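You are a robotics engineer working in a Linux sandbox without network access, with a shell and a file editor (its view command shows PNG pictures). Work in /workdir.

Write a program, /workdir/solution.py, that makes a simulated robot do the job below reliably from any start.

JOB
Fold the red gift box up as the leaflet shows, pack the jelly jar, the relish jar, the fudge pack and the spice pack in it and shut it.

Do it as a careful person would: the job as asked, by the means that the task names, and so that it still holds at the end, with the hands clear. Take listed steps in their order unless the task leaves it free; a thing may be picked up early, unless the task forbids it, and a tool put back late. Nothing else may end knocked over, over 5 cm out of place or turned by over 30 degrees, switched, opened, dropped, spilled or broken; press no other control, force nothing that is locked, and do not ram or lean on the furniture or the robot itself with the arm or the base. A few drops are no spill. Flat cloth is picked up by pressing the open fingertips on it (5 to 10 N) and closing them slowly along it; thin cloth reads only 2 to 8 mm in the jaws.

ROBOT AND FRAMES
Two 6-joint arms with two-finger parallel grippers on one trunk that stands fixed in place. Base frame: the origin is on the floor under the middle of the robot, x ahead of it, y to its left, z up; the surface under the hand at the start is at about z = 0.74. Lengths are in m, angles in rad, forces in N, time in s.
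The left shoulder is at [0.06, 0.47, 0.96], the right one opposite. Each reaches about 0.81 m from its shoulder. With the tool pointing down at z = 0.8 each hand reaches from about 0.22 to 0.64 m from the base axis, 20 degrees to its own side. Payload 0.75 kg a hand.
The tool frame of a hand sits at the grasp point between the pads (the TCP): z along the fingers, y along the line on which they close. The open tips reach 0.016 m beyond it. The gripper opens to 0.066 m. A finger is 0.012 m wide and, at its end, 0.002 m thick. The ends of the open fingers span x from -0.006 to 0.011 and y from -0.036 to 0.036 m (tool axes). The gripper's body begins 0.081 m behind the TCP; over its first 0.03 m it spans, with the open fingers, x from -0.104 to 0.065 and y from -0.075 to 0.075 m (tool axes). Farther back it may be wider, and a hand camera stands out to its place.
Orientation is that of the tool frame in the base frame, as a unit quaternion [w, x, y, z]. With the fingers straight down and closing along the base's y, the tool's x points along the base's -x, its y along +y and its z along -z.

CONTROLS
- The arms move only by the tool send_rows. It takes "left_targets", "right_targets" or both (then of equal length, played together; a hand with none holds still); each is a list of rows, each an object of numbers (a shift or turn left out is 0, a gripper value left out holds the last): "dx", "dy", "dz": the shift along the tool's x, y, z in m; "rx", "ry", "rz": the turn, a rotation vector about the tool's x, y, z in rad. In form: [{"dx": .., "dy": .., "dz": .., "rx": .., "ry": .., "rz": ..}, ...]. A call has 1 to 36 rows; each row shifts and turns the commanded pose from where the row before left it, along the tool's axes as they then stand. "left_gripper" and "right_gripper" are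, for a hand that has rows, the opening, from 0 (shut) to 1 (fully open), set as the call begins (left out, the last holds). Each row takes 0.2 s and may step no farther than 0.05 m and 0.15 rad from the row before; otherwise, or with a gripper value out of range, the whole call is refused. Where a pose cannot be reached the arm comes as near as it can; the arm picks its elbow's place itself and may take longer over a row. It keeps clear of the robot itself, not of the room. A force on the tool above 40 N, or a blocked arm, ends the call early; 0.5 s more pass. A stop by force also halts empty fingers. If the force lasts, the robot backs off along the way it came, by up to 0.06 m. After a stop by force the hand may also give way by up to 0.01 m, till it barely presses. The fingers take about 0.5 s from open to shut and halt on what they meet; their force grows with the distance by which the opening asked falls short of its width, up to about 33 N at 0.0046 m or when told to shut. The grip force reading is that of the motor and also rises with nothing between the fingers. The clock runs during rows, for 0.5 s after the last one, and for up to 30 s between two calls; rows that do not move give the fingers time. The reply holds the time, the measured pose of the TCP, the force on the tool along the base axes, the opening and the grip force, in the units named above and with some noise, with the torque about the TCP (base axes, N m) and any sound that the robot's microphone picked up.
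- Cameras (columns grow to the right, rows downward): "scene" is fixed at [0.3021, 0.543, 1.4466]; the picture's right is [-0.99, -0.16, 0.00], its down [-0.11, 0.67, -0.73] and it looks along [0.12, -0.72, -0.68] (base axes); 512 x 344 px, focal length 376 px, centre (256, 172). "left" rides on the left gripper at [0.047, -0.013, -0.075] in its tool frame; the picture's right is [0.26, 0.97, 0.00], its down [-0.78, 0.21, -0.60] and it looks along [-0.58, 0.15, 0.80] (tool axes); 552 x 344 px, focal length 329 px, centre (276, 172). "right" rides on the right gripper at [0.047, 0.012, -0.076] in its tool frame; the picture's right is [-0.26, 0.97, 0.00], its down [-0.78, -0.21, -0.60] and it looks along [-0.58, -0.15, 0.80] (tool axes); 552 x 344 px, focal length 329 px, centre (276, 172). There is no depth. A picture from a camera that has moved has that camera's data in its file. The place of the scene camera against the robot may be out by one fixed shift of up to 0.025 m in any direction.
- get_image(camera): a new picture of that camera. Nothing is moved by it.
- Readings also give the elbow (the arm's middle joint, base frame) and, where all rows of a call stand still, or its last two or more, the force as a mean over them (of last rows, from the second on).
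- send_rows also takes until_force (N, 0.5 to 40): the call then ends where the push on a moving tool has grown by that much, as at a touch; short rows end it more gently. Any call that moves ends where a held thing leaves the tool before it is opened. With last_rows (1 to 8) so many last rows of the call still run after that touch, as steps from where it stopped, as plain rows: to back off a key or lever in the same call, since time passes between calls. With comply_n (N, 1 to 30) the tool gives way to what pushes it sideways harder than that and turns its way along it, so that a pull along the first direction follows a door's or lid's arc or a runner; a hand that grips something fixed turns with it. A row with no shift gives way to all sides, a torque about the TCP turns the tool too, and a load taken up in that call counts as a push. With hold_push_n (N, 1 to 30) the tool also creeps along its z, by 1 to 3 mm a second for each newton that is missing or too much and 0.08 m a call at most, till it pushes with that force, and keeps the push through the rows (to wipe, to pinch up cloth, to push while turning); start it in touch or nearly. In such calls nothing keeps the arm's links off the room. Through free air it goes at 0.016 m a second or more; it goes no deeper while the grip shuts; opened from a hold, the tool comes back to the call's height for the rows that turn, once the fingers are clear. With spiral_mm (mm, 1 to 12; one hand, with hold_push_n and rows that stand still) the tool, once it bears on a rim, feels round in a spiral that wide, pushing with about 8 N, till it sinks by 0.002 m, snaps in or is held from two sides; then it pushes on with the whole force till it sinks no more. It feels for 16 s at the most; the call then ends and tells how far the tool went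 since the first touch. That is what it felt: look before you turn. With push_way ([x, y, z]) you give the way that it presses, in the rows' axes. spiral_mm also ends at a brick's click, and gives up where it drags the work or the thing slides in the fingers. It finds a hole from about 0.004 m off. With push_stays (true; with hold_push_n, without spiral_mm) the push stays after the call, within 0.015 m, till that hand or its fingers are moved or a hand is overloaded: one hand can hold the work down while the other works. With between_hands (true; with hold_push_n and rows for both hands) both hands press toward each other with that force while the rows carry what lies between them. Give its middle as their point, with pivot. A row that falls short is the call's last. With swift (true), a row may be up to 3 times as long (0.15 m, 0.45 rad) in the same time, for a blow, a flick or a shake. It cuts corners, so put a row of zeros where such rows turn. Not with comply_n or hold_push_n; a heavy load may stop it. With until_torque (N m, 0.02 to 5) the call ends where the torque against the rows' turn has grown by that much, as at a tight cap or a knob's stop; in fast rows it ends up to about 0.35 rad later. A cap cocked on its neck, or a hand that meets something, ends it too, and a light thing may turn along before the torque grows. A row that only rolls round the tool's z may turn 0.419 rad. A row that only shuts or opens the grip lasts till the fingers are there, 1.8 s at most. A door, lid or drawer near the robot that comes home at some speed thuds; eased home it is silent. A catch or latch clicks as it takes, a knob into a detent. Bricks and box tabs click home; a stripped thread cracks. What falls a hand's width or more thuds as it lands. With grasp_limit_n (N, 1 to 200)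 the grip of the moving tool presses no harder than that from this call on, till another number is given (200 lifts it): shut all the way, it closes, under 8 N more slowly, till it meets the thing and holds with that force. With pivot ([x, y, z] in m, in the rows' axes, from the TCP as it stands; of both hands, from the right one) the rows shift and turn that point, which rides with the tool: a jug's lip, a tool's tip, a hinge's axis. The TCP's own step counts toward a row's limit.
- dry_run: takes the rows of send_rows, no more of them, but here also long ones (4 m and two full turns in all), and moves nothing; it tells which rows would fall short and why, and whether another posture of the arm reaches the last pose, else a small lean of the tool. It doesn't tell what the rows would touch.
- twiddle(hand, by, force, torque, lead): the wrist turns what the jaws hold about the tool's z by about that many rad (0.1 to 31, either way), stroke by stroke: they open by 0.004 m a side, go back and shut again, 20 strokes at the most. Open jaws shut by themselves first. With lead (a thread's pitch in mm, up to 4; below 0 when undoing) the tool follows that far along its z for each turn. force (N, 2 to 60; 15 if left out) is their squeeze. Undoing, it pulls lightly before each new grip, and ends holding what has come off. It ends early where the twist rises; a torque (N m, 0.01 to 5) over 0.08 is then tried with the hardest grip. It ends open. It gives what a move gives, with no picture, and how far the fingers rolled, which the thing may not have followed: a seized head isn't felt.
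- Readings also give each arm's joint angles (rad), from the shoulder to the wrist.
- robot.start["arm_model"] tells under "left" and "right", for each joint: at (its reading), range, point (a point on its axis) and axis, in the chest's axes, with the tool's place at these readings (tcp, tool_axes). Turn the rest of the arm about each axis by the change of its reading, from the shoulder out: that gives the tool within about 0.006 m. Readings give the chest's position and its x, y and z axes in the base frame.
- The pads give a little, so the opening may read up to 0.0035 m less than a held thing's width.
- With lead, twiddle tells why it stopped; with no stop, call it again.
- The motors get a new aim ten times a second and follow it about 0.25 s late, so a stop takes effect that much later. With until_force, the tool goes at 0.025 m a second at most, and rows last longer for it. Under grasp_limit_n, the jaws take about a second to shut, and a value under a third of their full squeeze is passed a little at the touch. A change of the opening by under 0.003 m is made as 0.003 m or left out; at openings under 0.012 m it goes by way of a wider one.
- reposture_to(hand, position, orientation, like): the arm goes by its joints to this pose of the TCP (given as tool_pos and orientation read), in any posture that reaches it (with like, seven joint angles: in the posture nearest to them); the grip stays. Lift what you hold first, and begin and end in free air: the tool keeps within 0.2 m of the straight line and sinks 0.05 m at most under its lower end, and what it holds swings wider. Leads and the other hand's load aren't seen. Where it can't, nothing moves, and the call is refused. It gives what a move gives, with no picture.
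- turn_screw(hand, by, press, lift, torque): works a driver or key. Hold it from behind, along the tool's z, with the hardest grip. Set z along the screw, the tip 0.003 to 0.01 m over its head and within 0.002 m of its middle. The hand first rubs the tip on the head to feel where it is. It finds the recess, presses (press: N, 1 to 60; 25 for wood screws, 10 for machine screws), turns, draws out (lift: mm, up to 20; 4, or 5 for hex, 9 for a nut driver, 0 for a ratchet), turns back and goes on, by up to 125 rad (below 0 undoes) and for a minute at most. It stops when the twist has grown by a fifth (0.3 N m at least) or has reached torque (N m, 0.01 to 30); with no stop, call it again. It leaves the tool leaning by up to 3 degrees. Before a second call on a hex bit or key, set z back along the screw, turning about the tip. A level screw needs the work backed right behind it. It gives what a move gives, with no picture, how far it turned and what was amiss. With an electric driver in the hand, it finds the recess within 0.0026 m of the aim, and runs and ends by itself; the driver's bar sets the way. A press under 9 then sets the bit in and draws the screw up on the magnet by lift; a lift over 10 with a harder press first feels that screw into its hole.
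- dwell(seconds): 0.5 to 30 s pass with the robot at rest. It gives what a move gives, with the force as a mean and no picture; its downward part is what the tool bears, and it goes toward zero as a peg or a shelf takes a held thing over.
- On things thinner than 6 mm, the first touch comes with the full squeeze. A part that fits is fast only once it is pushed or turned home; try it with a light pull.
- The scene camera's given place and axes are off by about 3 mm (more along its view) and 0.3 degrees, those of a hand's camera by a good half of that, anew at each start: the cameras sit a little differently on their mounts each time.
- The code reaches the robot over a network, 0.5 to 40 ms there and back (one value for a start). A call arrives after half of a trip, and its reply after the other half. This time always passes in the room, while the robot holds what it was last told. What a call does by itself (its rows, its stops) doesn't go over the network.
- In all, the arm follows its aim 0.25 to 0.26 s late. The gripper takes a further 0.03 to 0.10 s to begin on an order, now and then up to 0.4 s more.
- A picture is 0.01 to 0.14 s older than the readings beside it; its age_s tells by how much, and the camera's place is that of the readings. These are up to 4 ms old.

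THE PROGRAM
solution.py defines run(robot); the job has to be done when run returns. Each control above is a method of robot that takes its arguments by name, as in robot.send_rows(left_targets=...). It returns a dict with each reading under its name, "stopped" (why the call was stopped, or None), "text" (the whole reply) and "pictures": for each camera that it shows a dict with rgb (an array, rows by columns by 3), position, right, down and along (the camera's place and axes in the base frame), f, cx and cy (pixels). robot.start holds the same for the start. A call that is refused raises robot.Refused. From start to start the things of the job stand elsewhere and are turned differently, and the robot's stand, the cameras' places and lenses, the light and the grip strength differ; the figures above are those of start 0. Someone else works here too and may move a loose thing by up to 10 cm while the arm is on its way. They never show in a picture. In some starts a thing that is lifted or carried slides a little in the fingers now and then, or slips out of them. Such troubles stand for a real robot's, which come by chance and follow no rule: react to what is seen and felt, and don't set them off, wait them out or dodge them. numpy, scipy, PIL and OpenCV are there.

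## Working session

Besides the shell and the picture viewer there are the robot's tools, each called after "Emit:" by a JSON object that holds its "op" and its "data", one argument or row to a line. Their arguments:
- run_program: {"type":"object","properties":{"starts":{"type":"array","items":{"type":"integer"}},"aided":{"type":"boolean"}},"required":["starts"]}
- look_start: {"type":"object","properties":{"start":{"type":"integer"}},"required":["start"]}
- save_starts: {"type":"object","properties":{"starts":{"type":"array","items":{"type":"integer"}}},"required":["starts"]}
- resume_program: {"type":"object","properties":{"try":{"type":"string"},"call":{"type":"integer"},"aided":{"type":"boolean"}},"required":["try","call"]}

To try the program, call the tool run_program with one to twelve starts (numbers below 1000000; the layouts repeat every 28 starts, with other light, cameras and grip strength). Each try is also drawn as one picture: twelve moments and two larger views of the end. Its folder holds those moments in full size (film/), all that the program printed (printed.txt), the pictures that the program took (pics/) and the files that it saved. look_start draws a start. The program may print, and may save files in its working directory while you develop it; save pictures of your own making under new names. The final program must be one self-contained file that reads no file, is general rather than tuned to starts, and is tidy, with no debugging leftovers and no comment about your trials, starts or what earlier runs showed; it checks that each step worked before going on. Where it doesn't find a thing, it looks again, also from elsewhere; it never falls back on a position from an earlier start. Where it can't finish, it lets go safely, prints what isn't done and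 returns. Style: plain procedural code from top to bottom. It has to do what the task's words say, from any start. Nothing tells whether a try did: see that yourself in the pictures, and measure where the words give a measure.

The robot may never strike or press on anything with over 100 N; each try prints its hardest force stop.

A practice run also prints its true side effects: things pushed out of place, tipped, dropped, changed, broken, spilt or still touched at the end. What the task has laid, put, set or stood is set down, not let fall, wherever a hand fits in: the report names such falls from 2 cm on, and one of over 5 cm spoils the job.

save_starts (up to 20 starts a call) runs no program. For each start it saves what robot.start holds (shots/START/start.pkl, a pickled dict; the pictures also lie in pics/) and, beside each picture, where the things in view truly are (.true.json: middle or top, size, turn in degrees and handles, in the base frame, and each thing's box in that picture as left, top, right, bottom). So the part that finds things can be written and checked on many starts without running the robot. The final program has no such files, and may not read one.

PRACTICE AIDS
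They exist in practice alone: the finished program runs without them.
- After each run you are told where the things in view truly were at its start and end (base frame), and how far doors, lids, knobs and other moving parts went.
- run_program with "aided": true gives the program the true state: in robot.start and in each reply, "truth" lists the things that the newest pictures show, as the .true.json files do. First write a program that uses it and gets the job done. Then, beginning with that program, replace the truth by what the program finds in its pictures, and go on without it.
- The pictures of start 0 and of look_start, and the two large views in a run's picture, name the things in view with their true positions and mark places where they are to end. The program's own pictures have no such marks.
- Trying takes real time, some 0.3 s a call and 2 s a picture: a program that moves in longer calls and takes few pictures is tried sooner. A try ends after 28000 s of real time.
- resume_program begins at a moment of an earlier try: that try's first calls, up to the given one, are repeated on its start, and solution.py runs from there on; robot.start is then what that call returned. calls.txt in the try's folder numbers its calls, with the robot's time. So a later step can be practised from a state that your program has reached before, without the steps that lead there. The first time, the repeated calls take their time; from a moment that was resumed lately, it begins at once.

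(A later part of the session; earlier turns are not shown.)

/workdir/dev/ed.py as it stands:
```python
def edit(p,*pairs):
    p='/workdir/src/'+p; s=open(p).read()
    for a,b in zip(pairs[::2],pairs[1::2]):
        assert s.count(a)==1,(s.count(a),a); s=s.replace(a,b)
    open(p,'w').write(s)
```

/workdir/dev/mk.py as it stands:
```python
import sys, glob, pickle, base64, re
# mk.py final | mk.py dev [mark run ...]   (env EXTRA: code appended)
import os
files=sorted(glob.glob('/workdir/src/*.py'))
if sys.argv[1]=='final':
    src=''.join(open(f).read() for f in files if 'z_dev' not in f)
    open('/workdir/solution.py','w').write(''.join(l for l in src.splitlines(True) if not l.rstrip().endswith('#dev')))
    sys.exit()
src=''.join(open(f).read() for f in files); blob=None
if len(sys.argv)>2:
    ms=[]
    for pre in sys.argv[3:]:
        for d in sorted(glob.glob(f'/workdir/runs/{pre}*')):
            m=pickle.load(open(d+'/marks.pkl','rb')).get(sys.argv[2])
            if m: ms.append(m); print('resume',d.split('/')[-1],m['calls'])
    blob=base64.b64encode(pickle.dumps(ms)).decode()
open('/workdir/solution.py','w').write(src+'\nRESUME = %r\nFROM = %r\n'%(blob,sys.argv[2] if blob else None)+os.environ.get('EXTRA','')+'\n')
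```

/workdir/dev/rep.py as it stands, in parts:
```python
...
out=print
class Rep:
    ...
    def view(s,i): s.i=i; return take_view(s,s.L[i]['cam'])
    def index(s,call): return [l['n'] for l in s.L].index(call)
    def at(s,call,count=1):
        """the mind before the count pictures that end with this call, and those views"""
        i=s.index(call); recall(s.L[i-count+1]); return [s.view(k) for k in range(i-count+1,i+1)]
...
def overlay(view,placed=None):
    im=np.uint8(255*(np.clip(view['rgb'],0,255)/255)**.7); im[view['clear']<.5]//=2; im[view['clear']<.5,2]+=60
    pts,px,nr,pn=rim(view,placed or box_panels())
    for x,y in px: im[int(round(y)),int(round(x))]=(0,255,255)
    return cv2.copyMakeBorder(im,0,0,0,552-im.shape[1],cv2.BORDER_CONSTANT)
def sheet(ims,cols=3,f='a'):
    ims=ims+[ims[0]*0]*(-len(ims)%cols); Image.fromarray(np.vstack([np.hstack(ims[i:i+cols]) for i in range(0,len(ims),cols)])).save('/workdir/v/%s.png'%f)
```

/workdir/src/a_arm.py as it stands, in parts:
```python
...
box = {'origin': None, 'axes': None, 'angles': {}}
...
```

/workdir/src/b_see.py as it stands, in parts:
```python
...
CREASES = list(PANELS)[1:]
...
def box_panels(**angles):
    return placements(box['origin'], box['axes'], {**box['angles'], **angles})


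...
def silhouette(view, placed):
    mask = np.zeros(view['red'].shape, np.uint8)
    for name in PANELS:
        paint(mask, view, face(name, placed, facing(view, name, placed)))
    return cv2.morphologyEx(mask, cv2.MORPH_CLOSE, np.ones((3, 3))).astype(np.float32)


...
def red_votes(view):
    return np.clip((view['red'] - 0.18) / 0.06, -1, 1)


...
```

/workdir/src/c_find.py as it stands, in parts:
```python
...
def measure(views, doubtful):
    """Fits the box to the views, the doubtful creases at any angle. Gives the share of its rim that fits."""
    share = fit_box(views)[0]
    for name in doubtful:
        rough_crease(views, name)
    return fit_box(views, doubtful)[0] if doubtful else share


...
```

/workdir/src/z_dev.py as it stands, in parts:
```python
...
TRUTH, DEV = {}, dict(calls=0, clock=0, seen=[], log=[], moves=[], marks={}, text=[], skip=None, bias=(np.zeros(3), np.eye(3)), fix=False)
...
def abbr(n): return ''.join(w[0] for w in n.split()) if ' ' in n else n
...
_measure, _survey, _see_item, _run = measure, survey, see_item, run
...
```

```bash
cd /workdir; cat src/f_lid.py; sed -n '/^def rough_crease/,/^def fit_arms/p' src/b_see.py; tail -22 runs/044_start12/dev.txt | cut -c1-220
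```

```text
# ---------------------------------------------------------------- the lid

def tuck_grip(hand, lid, tuck):
    R, shift = box_panels(lid=lid, tuck=tuck)['tuck'][:2]
    return at_tip(R @ [0.296, SIDE[hand] * 0.063, CARD / 2] + shift, R @ axes_from([-cos(65), -SIDE[hand] * sin(65), 0], [0, 0, SIDE[hand]]))


def hold_tuck(robot, hand):
    """Pinches the flat tuck flap, which holds the lid for the other hand."""
    take_hold(robot, hand, lambda: tuck_grip(hand, 0, 0), 0.06, 0.05, 0.2)


def fold_wing(robot, hand):
    """Sweeps a wing of the lid round with the shut fingers, far enough for it to stay square."""
    name = hand + ' wing'
    for _ in range(3):
        poses = [in_box(hand, (0.064 - 0.045 * sin(a), 0.087 + 0.045 * cos(a), 0.135), lean(hand, np.interp(a, [40, 110], [0, 30]), 60, 90))
                 for a in np.linspace(-30, 148, 17)]
        box['angles'][name] = 88
        sweep(robot, hand, poses, shifted(poses[0], box_way(hand, [0, 0.06, 0.03])), 0.15)
        go_home(robot, hand, 0.15)
        if look(robot, [hand], name)[name] > 72:
            return
    raise Stuck(f'the {hand} wing does not stay in')


def hold_wall(robot, hand):
    press(robot, {hand: on_wall(hand)}, {hand: 0.05}, 0.12, 14)


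def crease_tuck(robot, hand):
    """Bends the pinched tuck flap square to the lid and lets it go."""
    moving(lambda s: dict(box['angles'], lid=-8 * s, tuck=98 * s))  #dev
    move(robot, hand, [tuck_grip(hand, -8 * s, 98 * s) for s in np.linspace(0, 1, 16)[1:]])
    wait(robot, SETTING / 2)
    snap(robot, 'scene'); say('  bent', hand)  #dev
    moving(lambda s: dict(box['angles'], lid=-8 + 8 * s, tuck=98 - 38 * s))  #dev
    move(robot, hand, [tuck_grip(hand, -8 + 8 * s, 98 - 38 * s) for s in np.linspace(0, 1, 6)[1:]])
    box['angles'].update(lid=0, tuck=56)
    let_go(robot, hand, 0.06)
    go_home(robot, hand, 0.2)
    if look(robot, [hand], 'tuck')['tuck'] < 30:
        raise Stuck('the tuck flap does not stay bent')


def lid_point(name, u, lid, tuck=0):
    """A point of the outer face of the lid or the tuck flap, in the box frame."""
    R, shift = placements(np.zeros(3), np.eye(3), {'back': 90, 'lid': lid, 'tuck': tuck})[name][:2]
    return R @ [u, 0, 0] + shift


def across_lid(hand, ahead, inward):
    return turn([0, np.radians(-ahead), 0]) @ lean(hand, 0, inward, -90)


def over_corner(hand, lid, tuck, radius):
    """The pose with the near fingertip on the tuck flap, so far from its crease, and the far one on the lid or above it."""
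    near = lid_point('tuck', 0.2536 + radius, lid, tuck)
    far = min((lid_point('lid', u, lid) for u in np.arange(0.17, 0.24, 0.0005)), key=lambda p: abs(np.linalg.norm(p - near) - FORK))
    ahead = max(10, np.degrees(np.arctan2(far[2] - near[2], far[0] - near[0])))
    return in_box(hand, near, across_lid(hand, ahead, np.interp(lid, [0, 55], [24, 12])), FORK / 2)


FORK = 0.055
CLOSING = [(15, 68, 0.041), (32, 82, 0.041), (46, 100, 0.041), (53, 115, 0.041), (61, 116, 0.039), (68, 111, 0.032), (74, 104, 0.025), (79, 97, 0.016)]


def tuck_in(robot, hand):
    """One finger pushes the tuck flap round and in behind the front wall, the other presses the lid down."""
    lid, tuck = np.clip(box['angles']['lid'], 0, 56), np.clip(box['angles']['tuck'], 30, 64)
    path = np.array([(lid, tuck, 0.041)] + [(max(lid, a), b, radius) for a, b, radius in CLOSING])
    travel(robot, {hand: raised(over_corner(hand, *path[0]), 0.025)}, {hand: FORK}, 0.26)
    for a, b in zip(path, path[1:]):
        moving(lambda s: dict(box['angles'], lid=a[0] + s * (b[0] - a[0]), tuck=a[1] + s * (b[1] - a[1])))  #dev
        move(robot, hand, [over_corner(hand, *(a + (b - a) * s)) for s in (0.25, 0.5, 0.75, 1)], step=0.01)
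        if b[0] > 50: snap(robot, 'scene'); say('  at %d %d' % tuple(b[:2]), hand, 0.0275)  #dev
    on_lid = [in_box(hand, lid_point('lid', 0.205, angle), across_lid(hand, ahead, 12), -FORK / 2) for angle, ahead in ((83, 0), (86, -5), (90, -5))]
    box['angles'].update(lid=90, tuck=90)
    move(robot, hand, on_lid, step=0.006)
    move(robot, hand, on_lid[-1:] * 3, push=DOWN * 4)
    snap(robot, 'scene'); say('  pressed', hand, -0.0275)  #dev
    wait(robot, SETTING / 4)
    move(robot, hand, [raised(on_lid[-1], 0.09)], step=0.012)
    go_home(robot, hand, 0.17)


def shut_lid(robot):
    """Steps 6 and 7 of the leaflet."""
    square_up(robot, WORK_PLACE, on_wall)
    hold_tuck(robot, 'left')
    fold_wing(robot, 'right')
    let_go(robot, 'left', 0.09)
    find_box(robot)
    hold_tuck(robot, 'right')
    fold_wing(robot, 'left')
    mark('wings')  #dev
    hold_wall(robot, 'left')
    crease_tuck(robot, 'right')
    mark('creased')  #dev
    for _ in range(4):
        tuck_in(robot, 'right')
        let_go(robot, 'left', 0.06, 0.05)
        if find_box(robot, 'lid', 'tuck')['lid'] > 82 and box['angles']['tuck'] > 75:
            return
        hold_wall(robot, 'left')
    raise Stuck('the lid does not stay shut')


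# ---------------------------------------------------------------- the job

def withdraw(robot):
    """Lets go of everything and takes both hands clear."""
    for hand in HANDS:
        restart_from_reading(hand)
        if arm[hand]['goal'][0][2] < TABLE + 0.17 or gap(hand) < 0.01:
            let_go(robot, hand, 0.07, max(0.03, gap(hand) + 0.01))
        go_home(robot, hand)


def run(robot):
    steps = [('find the box, the jars and the packs', survey), ('make room on the table', clear_table), ('fold the box', fold_tray),
             ('pack the jars and the packs', pack_all), ('shut the lid', shut_lid)]
    set_up(robot)
    for done, (_, step) in enumerate(steps):
        try:
            step(robot)
            mark('step%d' % done)  #dev
        except (Stuck, robot.Refused) as trouble:
            print(f'Stopped: {trouble}. Not done: ' + '; '.join(words for words, _ in steps[done:]) + '.')
            try:
                withdraw(robot)
            except (Stuck, robot.Refused) as further:
                print(f'The hands are not quite clear: {further}.')
            return
    print('The box is folded, packed and shut.')
def rough_crease(views, name):
    """Sets a crease to the angle at which the box best covers the red; where the views can't tell, it stays as expected."""
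    def covered(angle):
        placed = box_panels(**{name: angle})
        area = sum((silhouette(view, placed) * red_votes(view) * view['clear']).sum() * (np.linalg.norm(view['place'] - box['origin']) / view['f']) ** 2
                   for view in views)
        return area - 4e-6 * abs(angle - box['angles'][name])
    box['angles'][name] = max(np.arange(0, 110, 6.0), key=covered)


def fit_box(views, doubtful=(), slack=(0.015, 0.06), camera_slack=None):
    """Fits the box's place, its creases and a small error of each camera to its rim in the views.
    Gives the share of the rim that lies where it should, and the last camera's error."""
    spread = [slack[0], slack[0], slack[1]] + [0.3 if name in doubtful else 0.04 for name in CREASES]
    first = len(spread)
    for view in views:
        spread += np.repeat(camera_slack or ((0.002, 0.008) if view['camera'] in HANDS else (0.0005, 0.0003)), 3).tolist()
    state = np.zeros(len(spread))
    for width in (0.024, 0.016, 0.01, 0.006, 0.004, 0.003):
        placed, rows, errors, hits = box_panels(), [], [], []
        for k, view in enumerate(views):
            reach = int(np.clip(width * view['f'] / np.linalg.norm(view['place'] - box['origin']), 3, 40))
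            error, panels, answers, on_edge = rim_errors(view, placed, reach)
            J = np.zeros((len(error), len(state)))
            J[:, :3] = answers @ motions_about(box['origin'])[:, [0, 1, 5]]
            for i, name in enumerate(CREASES):
                moved = np.isin(panels, [other for other in PANELS if hangs_on(other, name)])
                J[moved, 3 + i] = answers[moved] @ motions_about(placed[name][2])[:, 3:] @ placed[name][3]
            J[:, first + 6 * k:first + 6 * k + 6] = -answers @ motions_about(view['place'])
            rows.append(J / max(reach / 5, 1))
            errors.append(error / max(reach / 5, 1))
            hits += on_edge
        step = robust_step(np.vstack(rows), np.concatenate(errors), 5, state, spread)
        state += step
        shift_box(step)
        box['angles'] = {name: box['angles'][name] + np.degrees(step[3 + i]) for i, name in enumerate(CREASES)}
        for k, view in enumerate(views):
            nudge(view, step[first + 6 * k:first + 6 * k + 6])
    return sum(hits) / (len(hits) + 20), state[-6:]


def fit_arms(views, reaches):
   item 431 spice pack 0.95 [-1.1 -1.7 -1. ] [ 591. -233.  750.] 0
433 750s   took spice pack [113.8 252.9   5.4] g34.8 [-2. -0.  4.]  | 450 7 741 y6 t0
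   item 436 spice pack 0.64 [ 0.5 -0.4  2. ] [ 423. -178.  835.] 0
436 755s   in hand [ 4. -1.  0.]  | 450 7 741 y6 t0
439 760s   down [-29.4  32.6   9.2] g34.8 [3. 6. 7.]  | 450 7 741 y6 t0
   item 442 spice pack 0.79 [-0.9  1.3  0. ] [426. -30. 753.] 0
   see 448 find_box share 0.88 err [-0.3 -0.5 -0. ] 
448 772s == spice pack  | 450 7 741 y6 t0
448 772s == step3  | 450 7 741 y6 t0
452 781s   pinch [ 64.6  62.7 232.6] g1.8 [-9.  5.  1.]  | 449 7 742 y6 t0
457 802s   over [ 41.6  50.6 132.4] g0.0 [-5. -5.  3.] tuck=2 rw=152 | 447 7 741 y6 t0
   BAD 461 look share 0.82 err [-0.2  0.8  0.2] *rw-66
   see 467 find_box share 0.86 err [-0.4 -0.4  0.1] 
471 824s   pinch [ 68.3  59.6 234.9] g1.9 [-12.  -7.   1.] rw=90 | 448 7 741 y6 t0
476 846s   over [ 38.9  46.  131.7] g0.0 [-5.  3.  2.] lid=-2 tuck=2 lw=150 rw=90 | 447 4 742 y7 t0
   see 480 look share 0.89 err [ 0.8 -0.6  0.2] *lw+2
480 851s == wings lid=-2 tuck=2 lw=89 rw=90 | 447 5 741 y7 t0
485 868s   bent [ 39.4  59.7 190.5] g1.9 [-5. -4.  4.] lid=-5 tuck=96 lw=89 rw=90 | 448 4 741 y8 t0
   see 491 look share 0.88 err [ 0.4  0.8 -0.3] *tuck-1
491 877s == creased tuck=56 lw=89 rw=90? | 448 4 741 y8 t0
   ! call 494 ['<lambda>', 'let_go', 'move'] ["left hand out of reach, approached as far as the arm can: row 1 (row 1: the arm can't take that pose from this posture; short by 0.0 m and 0.052 rad)"]
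497 889s END tuck=56 lw=89 rw=90 | 449 4 741 y7 t0
```

```bash
cd /workdir; cat > /tmp/w7.py <<'EOF'
exec(open('/workdir/dev/rep.py').read())
r=Rep('044_start12')
i=r.index(461); out([(l['n'],l['cam']) for l in r.L[i-3:i+3]])
vs=r.at(461,2)
out(box['angles'], TRUTH['right wing']['now'])
measure(vs,['right wing']); out(box['angles']['right wing'])
sheet([overlay(v) for v in vs]+[overlay(v,box_panels(**{'right wing':TRUTH['right wing']['now']})) for v in vs],2)
EOF
python3 /tmp/w7.py
```

```text
[(448, 'scene'), (457, 'scene'), (460, 'scene'), (461, 'right'), (465, 'left'), (466, 'right')]
{'front': np.float64(88.62934338191218), 'back': np.float64(90.00848888271483), 'lid': np.float64(-0.49849092045768373), 'tuck': np.float64(3.862717186799713), 'left front ear': np.float64(90.0930733600722), 'left back ear': np.float64(89.09180774898176), 'left outer': np.float64(93.58189881283192), 'left top': np.float64(80.01818446284456), 'left inner': np.float64(100.0), 'left wing': np.float64(0.9681451436793249), 'right front ear': np.float64(90.0), 'right back ear': np.float64(89.67644569396714), 'right outer': np.float64(90.27217803357152), 'right top': np.float64(80.03557730463467), 'right inner': np.float64(100.00083997658763), 'right wing': 88} 90.5
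24.0
```

View /workdir/v/a.png

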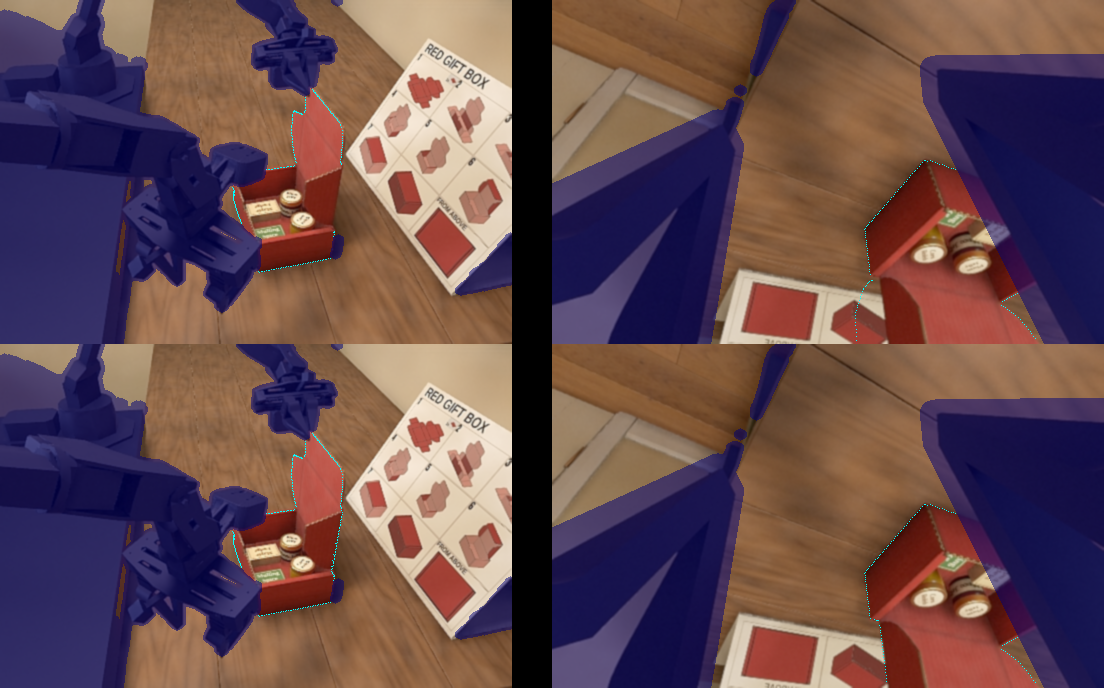

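```bash
cd /workdir; cat > /tmp/w8.py <<'EOF'
exec(open('/workdir/dev/rep.py').read())
import re
AB={abbr(n):n for n in CREASES}
def mk(W):
    def rough_crease(views, name):
        votes=[np.minimum(red_votes(view),W*red_votes(view))*view['clear'] for view in views]
        def covered(angle):
            placed = box_panels(**{name: angle})
            area = sum((silhouette(view, placed) * v).sum() * (np.linalg.norm(view['place'] - box['origin']) / view['f']) ** 2 for view,v in zip(views,votes))
            return area - 4e-6 * abs(angle - box['angles'][name])
        box['angles'][name] = max(np.arange(0, 110, 6.0), key=covered)
    return rough_crease
run=sys.argv[1]; r=Rep(run)
for line in open(r.d+'/dev.txt'):
    m=re.match(r'\s+(see|BAD) (\d+) (look|find_box) .*\*',line)
    if not m: continue
    c=int(m.group(2)); names=[AB[a] for a in re.findall(r'\*([a-z]+)[+-]',line)]
    i=r.index(c)
    if m.group(3)=='find_box': n=3
    else:
        n=1
        while r.L[i-n+1]['cam']!='scene': n+=1
    res=[]
    for W in (1,2,3):
        rough_crease=mk(W); vs=r.at(c,n); _measure(vs,names); res.append([round(box['angles'][k]-TRUTH[k].get('now',0)) for k in names])
    if np.abs(res).max()>6: print(run,c,names,res)
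print(run,'done')
EOF
ls runs | grep "04[1-7]" | xargs -P 2 -n 1 python3 /tmp/w8.py 2>&1 | grep -v done
```

```text
043_start3 478 ['lid', 'tuck'] [[15, 1], [15, 1], [15, 1]]
044_start1 182 ['front'] [[79], [85], [85]]
044_start1 218 ['left front ear', 'left back ear'] [[-7, 0], [-7, 6], [-7, 6]]
044_start12 461 ['right wing'] [[-66], [0], [19]]
044_start16 176 ['front'] [[11], [11], [11]]
044_start24 194 ['front'] [[9], [9], [9]]
044_start24 205 ['front'] [[10], [10], [10]]
044_start24 216 ['front'] [[8], [8], [8]]
044_start24 227 ['front'] [[8], [8], [8]]
044_start24 238 ['front'] [[7], [7], [7]]
044_start2 437 ['right wing'] [[-9], [-9], [-9]]
044_start8 194 ['front'] [[13], [13], [13]]
044_start8 472 ['tuck'] [[-1], [10], [10]]
```

```bash
cd /workdir; sed -n '/^def on_blank/,$p' src/d_fold.py
```

```text
def on_blank(hand):
    """The pose that presses on the flat back wall or, where that is too far off, on the side flap."""
    point = box['origin'] + box_way(hand, [0.11, 0.095, CARD])
    return fingertips_on(hand, point if bearing(hand, point)[1] < 0.65 else box['origin'] + box_way(hand, [0.04, 0.19, CARD]))


def on_side_flap(hand):
    """The pose with both open fingertips on the hand's flat side flap."""
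    return in_box(hand, (0.0, 0.185, CARD), lean(hand, 0, 22, 90))


def on_wall(hand):
    """The pose with both open fingertips on the top of the hand's side wall."""
    return in_box(hand, (-0.02, 0.097, 0.068), lean(hand, 0, 40, -90))


def drag(robot, place, flat):
    """Slides the box square to a place under the pressed fingertips of both hands."""
    start, yaw = box['origin'], box_yaw()
    count = int(np.ceil(max(np.linalg.norm(place - start) / 0.012, abs(yaw) / 3, 3)))
    paths, pushes = {}, {}
    for hand in HANDS:
        p, R = arm[hand]['goal']
        tip, paths[hand] = p + R @ TIP, []
        for share in np.arange(1, count + 1) / count:
            point = start + (place - start) * share + yawed(-share * yaw) @ (tip - start)
            paths[hand].append(fingertips_on(hand, point) if flat else at_tip(point, yawed(-share * yaw) @ R))
        pushes[hand] = arm[hand]['push'] + 4 * (point - tip) / max(np.linalg.norm(point - tip), 0.02)
    if drive(robot, paths, None, pushes):
        box.update(origin=place, axes=np.eye(3))
    drive(robot, {hand: through(hand, [arm[hand]['goal']] * 2 + [raised(arm[hand]['goal'], 0.02)], 0.01) for hand in HANDS})


def square_up(robot, place, hold, leeway=1):
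    """Brings the box to a place where both hands can work on it; `hold` gives the pose in which a hand presses on it."""
    for attempt in range(7):
        off = max(np.linalg.norm(box['origin'] - place) / 0.012, abs(box_yaw()) / 4)
        if off < max(leeway, 1 + attempt / 6):
            return
        aimed_at, flat = box['origin'], hold is on_blank
        press(robot, {hand: hold(hand) for hand in HANDS}, dict.fromkeys(HANDS, 0 if flat else 0.055), 0.12, 10)
        if measure([take_view(robot, 'scene')], ()) > 0.3 and np.linalg.norm(box['origin'] - aimed_at) < 0.012:
            drag(robot, place, flat)
        find_box(robot)
        say('  dragged')  #dev
    raise Stuck('the box does not slide to its place')


def arc(hinge, way, radius, angle):
    """A point of a flap that lay flat from its hinge in a direction (u, w), now folded up by an angle."""
    return np.array([*(np.array(hinge) + np.array(way) * radius * cos(angle)), CARD / 2 + radius * sin(angle)])


def prise(robot, hand, hinge, way, length, R, angle, force):
    """Lifts a flat flap by pressing a fingertip against its edge, while the other hand holds the box."""
    def tip(radius, a):
        return in_box(hand, arc(hinge, way, radius, a) - [0, 0, CARD / 2], R, FULL_GAP / 2)

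    def inward(a):
        return box_way(hand, arc(hinge, way, 0, a) - arc(hinge, way, 1, a))
    travel(robot, {hand: raised(tip(length + 0.008, 0), 0.012)}, {hand: FULL_GAP}, 0.07)
    look(robot, [hand])
    move(robot, hand, [tip(length + 0.008, 0)] * 2, step=0.006, push=DOWN * 4)
    move(robot, hand, [tip(length, 0)] * 3, step=0.003, push=DOWN * 6 + (force + 2) * inward(0))
    say('  butt', hand, 0.033)  #dev
    angles = np.linspace(4, angle, int(angle / 6) + 1)
    drive(robot, {hand: [tip(length - np.interp(a, [50, 85], [0, 0.008]), a) for a in angles]}, None,
          {hand: [force * np.interp(a, [30, 70], [1, 0]) * inward(a) for a in angles]})
    snap(robot, hand); say('  up', hand, 0.033)  #dev
    move(robot, hand, [tip(length + 0.004, angle * 0.65), tip(length + 0.022, angle * 0.45)], step=0.012)
    anchor(hand)


def pinch(robot, hand, pose):
    """Moves in and shuts the fingers on a panel. True if it is between them."""
    move(robot, hand, [pose], step=0.015)
    move(robot, hand, [pose] * 3, 0, grasp_limit_n=200)
    say('  pinch', hand)  #dev
    return 0.0008 < gap(hand) < 0.006


def take_hold(robot, hand, grip, distance, opening, height):
    """Pinches a standing panel at the pose that a function gives, coming from a distance along the fingers."""
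    for _ in range(3):
        travel(robot, {hand: drawn_back(grip(), distance)}, {hand: opening}, height)
        if pinch(robot, hand, grip()):
            return
        let_go(robot, hand, distance, opening)
        look(robot, [hand], 'front', 'back')
    raise Stuck(f'the {hand} hand gets no hold of the box')


# ---------------------------------------------------------------- the front and back walls

WAY = {'back': 1, 'front': -1}
# For each wall, rows of: its angle, its ear's angle and how far the box has slid ahead. The ear's angle keeps the wrist in its range.
BENDS = {'back': [(0, 48, 0), (30, 43, 0), (60, 28, 0.015), (90, 6, 0.07), (120, -16, 0.135), (146, -31, 0.14)],
         'front': [(0, 80, 0), (30, 76, 0), (60, 50, 0), (90, 12, 0), (120, -14, 0), (156, -34, 0)]}


def ear_grip(hand, end, wall, ear, ahead=0.0, inset=0.022):
    """The pose that holds the hand's ear of the front or back wall, with the creases at these angles and the box so far ahead."""
    side, way, name = SIDE[hand], WAY[end], f'{hand} {end} ear'
    R, shift = placements(box['origin'] + [ahead, 0, 0], box['axes'], {end: wall, name: ear})[name][:2]
    return at_tip(R @ [way * 0.105, side * (0.095 + inset), CARD / 2] + shift, R @ axes_from([-way * sin(36), -side * cos(36), 0], [0, 0, way * side]))


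def take_ear(robot, hand, end):
    """Lifts an ear of a flat wall and pinches it."""
    def along_ear(inset):
        p, R = ear_grip(hand, end, 0, box['angles'][name], inset=inset)
        return at_tip(p + R @ TIP, ear_grip(hand, end, 0, held_at)[1])
    other, name, held_at = OTHER[hand], f'{hand} {end} ear', BENDS[end][0][1]
    press(robot, {other: in_box(other, (WAY[end] * 0.085, 0.085, CARD), lean(other, 10, 20))}, {other: 0}, 0.12, 21)
    for _ in range(6):
        if box['angles'][name] < 35:
            prise(robot, hand, (WAY[end] * 0.09, 0.095), (0, 1), 0.0595, lean(hand, 0, 14), 100 if end == 'back' else 124, 10)
            box['angles'][name] = 48 if end == 'back' else 62
        before = along_ear(0.075)
        drive(robot, {hand: swing(hand, raised(before, 0.03)) + line(raised(before, 0.03), before, 0.015)}, {hand: 0.04})
        anchor(hand)
        if look(robot, [hand], name)[name] >= 35:
            move(robot, hand, [along_ear(0.075), along_ear(0.04)], step=0.012)
            move(robot, hand, [ear_grip(hand, end, 0, held_at, inset=inset) for inset in (0.03, 0.022)], 0.016, step=0.005)
            if pinch(robot, hand, arm[hand]['goal']):
                go_home(robot, other, 0.12)
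                return
            let_go(robot, hand, 0.06)
    raise Stuck(f'the {end} wall cannot be lifted')


def fold_wall(robot, hand, end):
    """Bends the front or back wall past upright by its ear, so that it springs back to about upright."""
    def carried(wall):
        return raised(ear_grip(hand, end, wall, np.interp(wall, walls, ears), np.interp(wall, walls, aheads)), 0.002)
    walls, ears, aheads = np.array(BENDS[end]).T
    take_ear(robot, hand, end)
    moving(lambda s: dict(box['angles'], **{end: walls[-1] * s}))  #dev
    move(robot, hand, [carried(wall) for wall in np.linspace(0, walls[-1], 27)[1:]])
    box['origin'], aheads = box['origin'] + [aheads[-1], 0, 0], 0 * aheads
    wait(robot, SETTING)
    snap(robot, 'scene'); say('  held', hand)  #dev
    moving(lambda s: dict(box['angles'], **{end: walls[-1] + (90 - walls[-1]) * s}))  #dev
    move(robot, hand, [carried(wall) for wall in np.linspace(walls[-1], 90, 10)[1:]])
    box['angles'].update({end: 0.65 * walls[-1] - 14, f'{hand} {end} ear': 7})
    let_go(robot, hand, 0.06)
    if find_box(robot, end)[end] < 60:
        raise Stuck(f'the {end} wall does not stay up')


# ---------------------------------------------------------------- the ears

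def front_grip(hand):
    R, shift = box_panels(front=89)['front'][:2]
    return at_tip(R @ [-0.102, SIDE[hand] * 0.047, CARD / 2] + shift, R @ axes_from([cos(30), -SIDE[hand] * sin(30), 0], [0, 0, -SIDE[hand]]))


def hold_front(robot, hand):
    """Pinches the front wall from above and presses it down, which holds the box for the other hand."""
    take_hold(robot, hand, lambda: front_grip(hand), 0.05, 0.04, 0.13)
    move(robot, hand, [arm[hand]['goal']] * 3, push=DOWN * 13)


def sweep(robot, hand, poses, approach, height):
    """Pushes a flap round with the shut fingers, holds it until the crease has set and draws back."""
    travel(robot, {hand: approach}, {hand: 0}, height)
    move(robot, hand, poses[:1], step=0.02)
    move(robot, hand, poses)
    wait(robot, SETTING)
    snap(robot, 'scene'); say('  over', hand)  #dev
    back = poses[::-2][:4]
    move(robot, hand, back + [drawn_back(back[-1], 0.06)])


def fold_ear(robot, hand, end):
    way, poses = WAY[end], []
    hinge = way * (0.064 + 0.026 * cos(box['angles'][end]))
    for a in np.linspace(-25, 143, 17):
        point = (hinge - way * 0.047 * sin(a), 0.095 + 0.047 * cos(a), 0.027)
        if end == 'back':
            poses.append(in_box(hand, point, lean(hand, np.interp(a, [40, 110], [5, 14]), 51, np.interp(a, [30, 120], [190, 165]))))
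        else:
            poses.append(in_box(hand, point, lean(hand, 0, 22, -80)))
    box['angles'][f'{hand} {end} ear'] = 90
    sweep(robot, hand, poses, drawn_back(poses[0], 0.05), 0.13)


def fold_ears(robot, hand):
    """Folds in both ears on the hand's side, while the other hand holds the box."""
    hold_front(robot, OTHER[hand])
    look(robot, [hand])
    ends = ['back', 'front']
    for _ in range(3):
        for end in ends:
            fold_ear(robot, hand, end)
        travel(robot, {hand: in_box(hand, (-0.01, 0.17, 0.13), lean(hand, 0, 10, 90))}, {hand: FULL_GAP}, 0.13)
        angles = look(robot, [hand], hand + ' back ear', hand + ' front ear')
        ends = [end for end in ('back', 'front') if angles[f'{hand} {end} ear'] < 55]
        if not ends:
            return
    raise Stuck(f'the {hand} ears do not stay in')


# ---------------------------------------------------------------- the side walls

def back_grip(hand, angle):
    R, shift = box_panels(back=angle)['back'][:2]
    return at_tip(R @ [0.141, SIDE[hand] * 0.068, CARD / 2] + shift, R @ axes_from([-sin(18), -SIDE[hand] * cos(18), 0], [0, 0, -SIDE[hand]]))


def hold_back(robot, hand):
    """Pinches the lid's lower corner from the side, presses it down and sets the back wall upright."""
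    take_hold(robot, hand, lambda: back_grip(hand, box['angles']['back']), 0.10, 0.05, 0.13)
    move(robot, hand, [arm[hand]['goal']] * 2 + [back_grip(hand, a) for a in np.linspace(box['angles']['back'], 94, 4)], push=DOWN * 9)
    box['angles']['back'] = 90


def astride(hand, w, z, tilt, opening=FULL_GAP):
    """The pose with the fingers closing across the side wall and the outer fingertip at (w, z)."""
    ahead = np.interp(tilt, [30, 50], [14, 4])
    return in_box(hand, (-0.026, w, z), turn([0, np.radians(-ahead), 0]) @ lean(hand, 0, tilt), opening / 2)


def lift_side(robot, hand):
    """Lifts the side flap's edge far enough for a finger to get under it."""
    for u in (-0.04, -0.03, -0.045, -0.035, -0.04):
        prise(robot, hand, (u, 0.1667), (0, 1), 0.0668, lean(hand, 0, 14), 60, 9)
        box['angles'].update({hand + ' top': 3, hand + ' inner': 7})
        look(robot, [hand], hand + ' inner')
        if face(hand + ' inner', box_panels())[:, 2].max() > TABLE + 0.011:
            return
    raise Stuck(f'the {hand} side flap cannot be lifted')


def push_outer(robot, hand):
    """Slides the lower finger under the lifted flap and pushes the outer wall upright, from where it springs half back."""
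    def under(radius, angle, tilt):
        return astride(hand, 0.0998 + radius * cos(angle), radius * sin(angle), tilt)
    travel(robot, {hand: astride(hand, 0.262, 0.006, 55)}, {hand: FULL_GAP}, 0.06)
    move(robot, hand, [astride(hand, 0.21, 0.005, 55), under(0.085, 4, 55)], step=0.012)
    move(robot, hand, [under(*point) for point in ((0.07, 11, 55), (0.056, 26, 55), (0.052, 45, 48), (0.05, 68, 38), (0.048, 87, 30))],
         step=0.01, push=box_way(hand, [0, -2, 0]))
    wait(robot, SETTING / 2)
    snap(robot, 'scene'); say('  up', hand, 0.033)  #dev
    move(robot, hand, [under(0.05, 68, 38), under(0.055, 38, 52), astride(hand, 0.20, 0.022, 55), astride(hand, 0.245, 0.022, 55)], step=0.015)
    anchor(hand)
    box['angles'].update({hand + ' outer': 30, hand + ' top': 0, hand + ' inner': 5})


def raise_side(robot, hand):
    for _ in range(3):
        lift_side(robot, hand)
        push_outer(robot, hand)
        if look(robot, [hand], hand + ' outer', hand + ' inner')[hand + ' outer'] > 15:
            return
    raise Stuck(f'the {hand} side wall cannot be raised')


def roll_side(robot, hand):
    """Folds the inner wall over with the upper finger while the lower one takes the outer wall, and slides both down
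    until the tabs click home. The finger strokes toward the free edge as it folds, which draws the narrow top of the
    wall over too. The hand keeps its hold of the wall."""
    def over(outer, inner, radius, tilt, opening):
        top = outer + 0.3 * (inner - outer)
        w = 0.0983 + 0.0649 * cos(outer) + 0.0068 * cos(top) + radius * cos(inner) + CARD / 2 * sin(inner)
        z = CARD / 2 + 0.0649 * sin(outer) + 0.0068 * sin(top) + radius * sin(inner) - CARD / 2 * cos(inner)
        return astride(hand, w + opening * cos(tilt), z - opening * sin(tilt), tilt, opening)
    nudging = box_way(hand, [0, -1, 0])
    move(robot, hand, [over(22, 34, 0.075, 46, FULL_GAP)], FULL_GAP, 0.015)
    for stage in ([(26, 38, 0.056, 46), (42, 58, 0.056, 45), (60, 80, 0.055, 42), (72, 98, 0.049, 38)],
                  [(80, 118, 0.042, 35), (85, 138, 0.039, 35)], [(87, 160, 0.042, 32), (88, 182, 0.046, 30)]):
        move(robot, hand, [over(*point, FULL_GAP) for point in stage], step=0.008, push=nudging)
        snap(robot, 'scene'); say('  over', hand, -0.033)  #dev
    for inner, radius, tilt, opening in ((202, 0.049, 20, 0.054), (225, 0.052, 8, 0.042), (248, 0.053, 0, 0.026)):
        free = move(robot, hand, [over(88, inner, radius, tilt, opening)], opening, step=0.008, push=nudging)
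        snap(robot, 'scene'); say('  down %d' % inner, hand, -opening / 2)  #dev
        if not free or arm[hand]['reading']['wrist_force'][2] > 22:
            raise Stuck(f'the {hand} inner wall is caught on its way down')
    wide, higher, high, low = (astride(hand, 0.0953 + opening / 2, z, 0, opening)
                               for z, opening in ((0.013, 0.026), (0.028, 0.009), (0.014, 0.009), (0.005, 0.009)))
    sounds.clear()
    move(robot, hand, [wide] * 4, 0.026, push=DOWN * 5)
    for attempt, squeeze in enumerate((5, 9, 12, 7)):
        if attempt:
            move(robot, hand, [low] * 3 + [higher] * 2, 0.013, 0.008)
        move(robot, hand, [higher if attempt else high] * 4, 0, grasp_limit_n=200)
        say('  pinched', hand)  #dev
        move(robot, hand, [arm[hand]['goal']] * 3, 0, grasp_limit_n=squeeze)
        move(robot, hand, [low] * 3, step=0.003, push=DOWN * (5 + squeeze))
        move(robot, hand, [low] * 3, 0, push=DOWN * 12, grasp_limit_n=200)
        snap(robot, hand); say('  slid', hand)  #dev
        if 'click' in sounds:
            box['angles'].update({hand + ' outer': 90, hand + ' top': 80, hand + ' inner': 100}, back=91)
            return
    raise Stuck(f'the tabs of the {hand} wall do not click home')


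def fold_tray(robot):
    """Steps 2 to 5 of the leaflet."""
    find_box(robot)
    square_up(robot, FLAT_PLACE, on_blank)
    mark('flat')  #dev
    fold_wall(robot, 'left', 'back')
    mark('back')  #dev
    square_up(robot, WORK_PLACE, on_side_flap, 1.7)
    mark('work')  #dev
    fold_wall(robot, 'right', 'front')
    square_up(robot, WORK_PLACE, on_side_flap)
    mark('front')  #dev
    fold_ears(robot, 'left')
    let_go(robot, 'right', 0.06)
    find_box(robot)
    mark('lears')  #dev
    fold_ears(robot, 'right')
    mark('rears')  #dev
    raise_side(robot, 'right')
    mark('router')  #dev
    let_go(robot, 'left', 0.06)
    go_home(robot, 'left')
    look(robot, HANDS, 'back')
    hold_back(robot, 'left')
    look(robot, ['right'])
    mark('held')  #dev
    roll_side(robot, 'right')
    mark('right')  #dev
    let_go(robot, 'left', 0.11)
    go_home(robot, 'left')
    look(robot, ['left'])
    raise_side(robot, 'left')
    mark('louter')  #dev
    roll_side(robot, 'left')
    for hand in HANDS:
        let_go(robot, hand, 0.085)
    box['angles']['front'] = 89
    angles = find_box(robot, 'left outer', 'right outer')
    if min(angles['left outer'], angles['right outer']) < 80:
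        raise Stuck('a side wall has come open again')
```

```bash
cd /workdir; cat > /tmp/e.py <<'EOF'
exec(open('/workdir/dev/ed.py').read())
edit('b_see.py','''    """Sets a crease to the angle at which the box best covers the red; where the views can't tell, it stays as expected."""
    def covered(angle):
        placed = box_panels(**{name: angle})
        area = sum((silhouette(view, placed) * red_votes(view) * view['clear']).sum() * (np.linalg.norm(view['place'] - box['origin']) / view['f']) ** 2
                   for view in views)
        return area - 4e-6 * abs(angle - box['angles'][name])
''','''    """Sets a crease to the angle at which the box best covers the red; where the views can't tell, it stays as expected.
    What is not red counts double, as the leaflet has red on it too."""
    def covered(angle):
        placed = box_panels(**{name: angle})
        return sum((silhouette(view, placed) * areas).sum() for view, areas in zip(views, votes)) - 4e-6 * abs(angle - box['angles'][name])
    votes = [np.minimum(red_votes(view), 2 * red_votes(view)) * view['clear'] * (np.linalg.norm(view['place'] - box['origin']) / view['f']) ** 2
             for view in views]
''')
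EOF
python3 /tmp/e.py; python3 dev/mk.py dev; python3 dev/mock2.py 5 all 2>&1 | tail -20 | cut -c1-200
```

```text
   ? fold_tray>roll_side 3 rows l block/lid 3@0; l block/lw 3@0
   ? fold_tray>let_go 2 rows l block/lid 3@0; l block/lw 3@0
   ? fold_tray>let_go 5 rows l block/lid 3@0; l block/lw 3@0
   ? fold_tray>let_go 2 rows r block/lid 3@0; r block/rw 3@0
   ? fold_tray>let_go 5 rows r block/lid 3@0; r block/rw 3@0
504s   took jelly jar ('left',)
523s == jelly jar
533s   took relish jar ('right',)
552s == relish jar
561s   took fudge pack ('left',)
   ? pack>put_in>set_down 5 rows l f+/floor 5@3; l f+/front 4@3; l f-/floor 5@3; l f-/front 4@3
   ? pack>put_in>set_down 3 rows l f+/floor 5@0; l f+/front 4@0; l f-/floor 5@0; l f-/front 4@0
580s == fudge pack
590s   took spice pack ('right',)
   ? pack>put_in>set_down 5 rows r f+/floor 5@3; r f+/front 4@3; r f-/floor 5@3; r f-/front 4@3
   ? pack>put_in>set_down 3 rows r f+/floor 5@0; r f+/front 4@0; r f-/floor 5@0; r f-/front 4@0
609s == spice pack
684s == wings
709s == creased
748s == end
```

Emit:
{"op": "run_program", "data": {
  "starts": [5,24],
  "aided": true
}}

```text
start 5: the program ran to its end; ended at 495 s after 273 calls; force stops 1, the hardest at 40 N; side effects: none; picture: runs/048_start5/film.png
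truly, at the start (base frame, m): red gift box middle [0.246, -0.046, 0.741], turned -88.0 degrees; jelly jar middle [0.417, 0.182, 0.76], turned 75.0 degrees; red gift box inside top [0.25, -0.046, 0.743], turned -88.0 degrees; relish jar middle [0.369, -0.316, 0.76], turned 7.0 degrees; fudge pack middle [0.49, 0.31, 0.75], turned -153.0 degrees; spice pack middle [0.448, -0.261, 0.75], turned -39.0 degrees; red gift box right lid wing middle [0.443, -0.149, 0.741], turned to 0.0 degrees (shut 90.0, open 0.0); red gift box right outer wall middle [0.252, -0.177, 0.741], turned to 0.0 degrees (shut 90.0, open 0.0); red gift box right wall top middle [0.253, -0.213, 0.741], turned to 0.0 degrees (shut 90.0, open 0.0); red gift box back wall middle [0.343, -0.042, 0.741], turned to -0.0 degrees (shut 90.0, open 0.0); red gift box right inner wall middle [0.255, -0.248, 0.741], turned to 0.0 degrees (shut 90.0, open 0.0); red gift box lid middle [0.438, -0.038, 0.741], turned to -0.0 degrees (shut 90.0, open 0.0); red gift box left back ear middle [0.336, 0.081, 0.741], turned to 0.0 degrees (shut 90.0, open 0.0); red gift box left lid wing middle [0.434, 0.073, 0.741], turned to 0.0 degrees (shut 90.0, open 0.0); red gift box left wall top middle [0.24, 0.121, 0.741], turned to 0.0 degrees (shut 90.0, open 0.0); red gift box left outer wall middle [0.241, 0.085, 0.741], turned to 0.0 degrees (shut 90.0, open 0.0)
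truly, at the end (base frame, m): red gift box middle [0.446, 0.101, 0.741], turned -105.0 degrees; jelly jar middle [0.607, 0.308, 0.76], turned 98.0 degrees; red gift box inside top [0.45, 0.1, 0.743], turned -105.0 degrees; relish jar middle [0.6, -0.232, 0.76], turned 4.0 degrees; fudge pack middle [0.514, 0.351, 0.75], turned -177.0 degrees; spice pack middle [0.587, -0.312, 0.75], turned -9.0 degrees; red gift box left front ear middle [0.429, 0.2, 0.777], turned to 96.5 degrees (shut 90.0, open 0.0); red gift box front wall middle [0.378, 0.118, 0.773], turned to 79.8 degrees (shut 90.0, open 0.0); red gift box left outer wall middle [0.479, 0.227, 0.742], turned to 0.1 degrees (shut 90.0, open 0.0); red gift box left wall top middle [0.488, 0.262, 0.742], turned to -0.2 degrees (shut 90.0, open 0.0); red gift box left inner wall middle [0.497, 0.296, 0.742], turned to 0.2 degrees (shut 90.0, open 0.0); red gift box left back ear middle [0.51, 0.184, 0.777], turned to 86.4 degrees (shut 90.0, open 0.0); red gift box right inner wall middle [0.407, -0.049, 0.827], turned to 7.3 degrees (shut 90.0, open 0.0); red gift box left lid wing middle [0.555, 0.187, 0.868], turned to -0.7 degrees (shut 90.0, open 0.0); red gift box right wall top middle [0.41, -0.036, 0.795], turned to 10.8 degrees (shut 90.0, open 0.0); red gift box lid middle [0.527, 0.079, 0.867], turned to 0.9 degrees (shut 90.0, open 0.0)
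truly, parts that move: red gift box right lid wing turns from 90 (shut) to 0 (open) degrees: 0 at the start, -1.8 to 0.3 on the way, -1.3 at the end; red gift box right outer wall turns from 90 (shut) to 0 (open) degrees: 0 at the start, 0 to 91 on the way, 50.5 at the end; red gift box right wall top turns from 90 (shut) to 0 (open) degrees: 0 at the start, -0.3 to 24.1 on the way, 10.8 at the end; red gift box back wall turns from 90 (shut) to 0 (open) degrees: -0 at the start, -0 to 138.8 on the way, 80.5 at the end; red gift box right inner wall turns from 90 (shut) to 0 (open) degrees: 0 at the start, -0.1 to 22 on the way, 7.3 at the end; red gift box lid turns from 90 (shut) to 0 (open) degrees: -0 at the start, -0.1 to 2.6 on the way, 0.9 at the end; red gift box left back ear turns from 90 (shut) to 0 (open) degrees: 0 at the start, -25.8 to 146.3 on the way, 86.4 at the end; red gift box left lid wing turns from 90 (shut) to 0 (open) degrees: 0 at the start, -0.7 to 8.3 on the way, -0.7 at the end
Stopped: the right inner wall is caught on its way down. Not done: fold the box; pack the jars and the packs; shut the lid.

start 24: the program ran to its end; ended at 616 s after 370 calls; force stops 6, the hardest at 40 N; side effects: none; picture: runs/048_start24/film.png
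truly, at the start (base frame, m): red gift box middle [0.293, 0.028, 0.741], turned -96.0 degrees; jelly jar middle [0.492, 0.311, 0.76], turned 5.0 degrees; red gift box inside top [0.297, 0.028, 0.743], turned -96.0 degrees; relish jar middle [0.299, -0.237, 0.76], turned -107.0 degrees; fudge pack middle [0.54, 0.2, 0.75], turned 149.0 degrees; spice pack middle [0.655, -0.14, 0.75], turned -61.0 degrees; red gift box right wall top middle [0.276, -0.138, 0.741], turned to 0.0 degrees (shut 90.0, open 0.0); red gift box right back ear middle [0.375, -0.104, 0.741], turned to 0.0 degrees (shut 90.0, open 0.0); red gift box right outer wall middle [0.28, -0.102, 0.741], turned to 0.0 degrees (shut 90.0, open 0.0); red gift box right inner wall middle [0.273, -0.173, 0.741], turned to 0.0 degrees (shut 90.0, open 0.0); red gift box right lid wing middle [0.474, -0.101, 0.741], turned to 0.0 degrees (shut 90.0, open 0.0); red gift box right front ear middle [0.186, -0.086, 0.741], turned to -0.0 degrees (shut 90.0, open 0.0); red gift box back wall middle [0.389, 0.019, 0.741], turned to -0.0 degrees (shut 90.0, open 0.0); red gift box left inner wall middle [0.312, 0.229, 0.741], turned to 0.0 degrees (shut 90.0, open 0.0); red gift box left wall top middle [0.309, 0.194, 0.741], turned to 0.0 degrees (shut 90.0, open 0.0); red gift box left outer wall middle [0.305, 0.158, 0.741], turned to 0.0 degrees (shut 90.0, open 0.0)
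truly, at the end (base frame, m): red gift box middle [0.375, 0.133, 0.741], turned -54.0 degrees; jelly jar middle [0.493, 0.356, 0.76], turned 3.0 degrees; red gift box inside top [0.378, 0.135, 0.743], turned -54.0 degrees; relish jar middle [0.669, -0.231, 0.76], turned -91.0 degrees; fudge pack middle [0.586, 0.313, 0.75], turned -170.0 degrees; spice pack middle [0.591, -0.231, 0.75], turned -1.0 degrees; red gift box left lid wing middle [0.378, 0.272, 0.868], turned to 1.5 degrees (shut 90.0, open 0.0); red gift box left back ear middle [0.352, 0.235, 0.777], turned to 87.1 degrees (shut 90.0, open 0.0); red gift box left front ear middle [0.289, 0.189, 0.774], turned to 88.0 degrees (shut 90.0, open 0.0); red gift box tuck flap middle [0.454, 0.189, 0.958], turned to 0.0 degrees (shut 90.0, open 0.0); red gift box lid middle [0.443, 0.182, 0.867], turned to 1.3 degrees (shut 90.0, open 0.0); red gift box left wall top middle [0.278, 0.268, 0.742], turned to -0.1 degrees (shut 90.0, open 0.0); red gift box left outer wall middle [0.298, 0.239, 0.742], turned to 0.0 degrees (shut 90.0, open 0.0); red gift box left inner wall middle [0.257, 0.297, 0.742], turned to 0.1 degrees (shut 90.0, open 0.0); red gift box back wall middle [0.431, 0.173, 0.774], turned to 80.3 degrees (shut 90.0, open 0.0); red gift box front wall middle [0.321, 0.094, 0.774], turned to 87.0 degrees (shut 90.0, open 0.0)
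truly, parts that move: red gift box right wall top turns from 90 (shut) to 0 (open) degrees: 0 at the start, -7.9 to 13.5 on the way, 1.4 at the end; red gift box right back ear turns from 90 (shut) to 0 (open) degrees: 0 at the start, -2 to 151.5 on the way, 90 at the end; red gift box right outer wall turns from 90 (shut) to 0 (open) degrees: 0 at the start, -0.1 to 78.4 on the way, 41.1 at the end; red gift box right inner wall turns from 90 (shut) to 0 (open) degrees: 0 at the start, -5.6 to 38.4 on the way, 3.1 at the end; red gift box right lid wing turns from 90 (shut) to 0 (open) degrees: 0 at the start, -0.7 to 0.5 on the way, 0.4 at the end; red gift box right front ear turns from 90 (shut) to 0 (open) degrees: -0 at the start, -32.6 to 149.7 on the way, 88.7 at the end; red gift box back wall turns from 90 (shut) to 0 (open) degrees: -0 at the start, -0 to 138.6 on the way, 80.3 at the end; red gift box left inner wall turns from 90 (shut) to 0 (open) degrees: 0 at the start, 0 to 2.4 on the way, 0.1 at the end
Stopped: the right inner wall is caught on its way down. Not done: fold the box; pack the jars and the packs; shut the lid.
```

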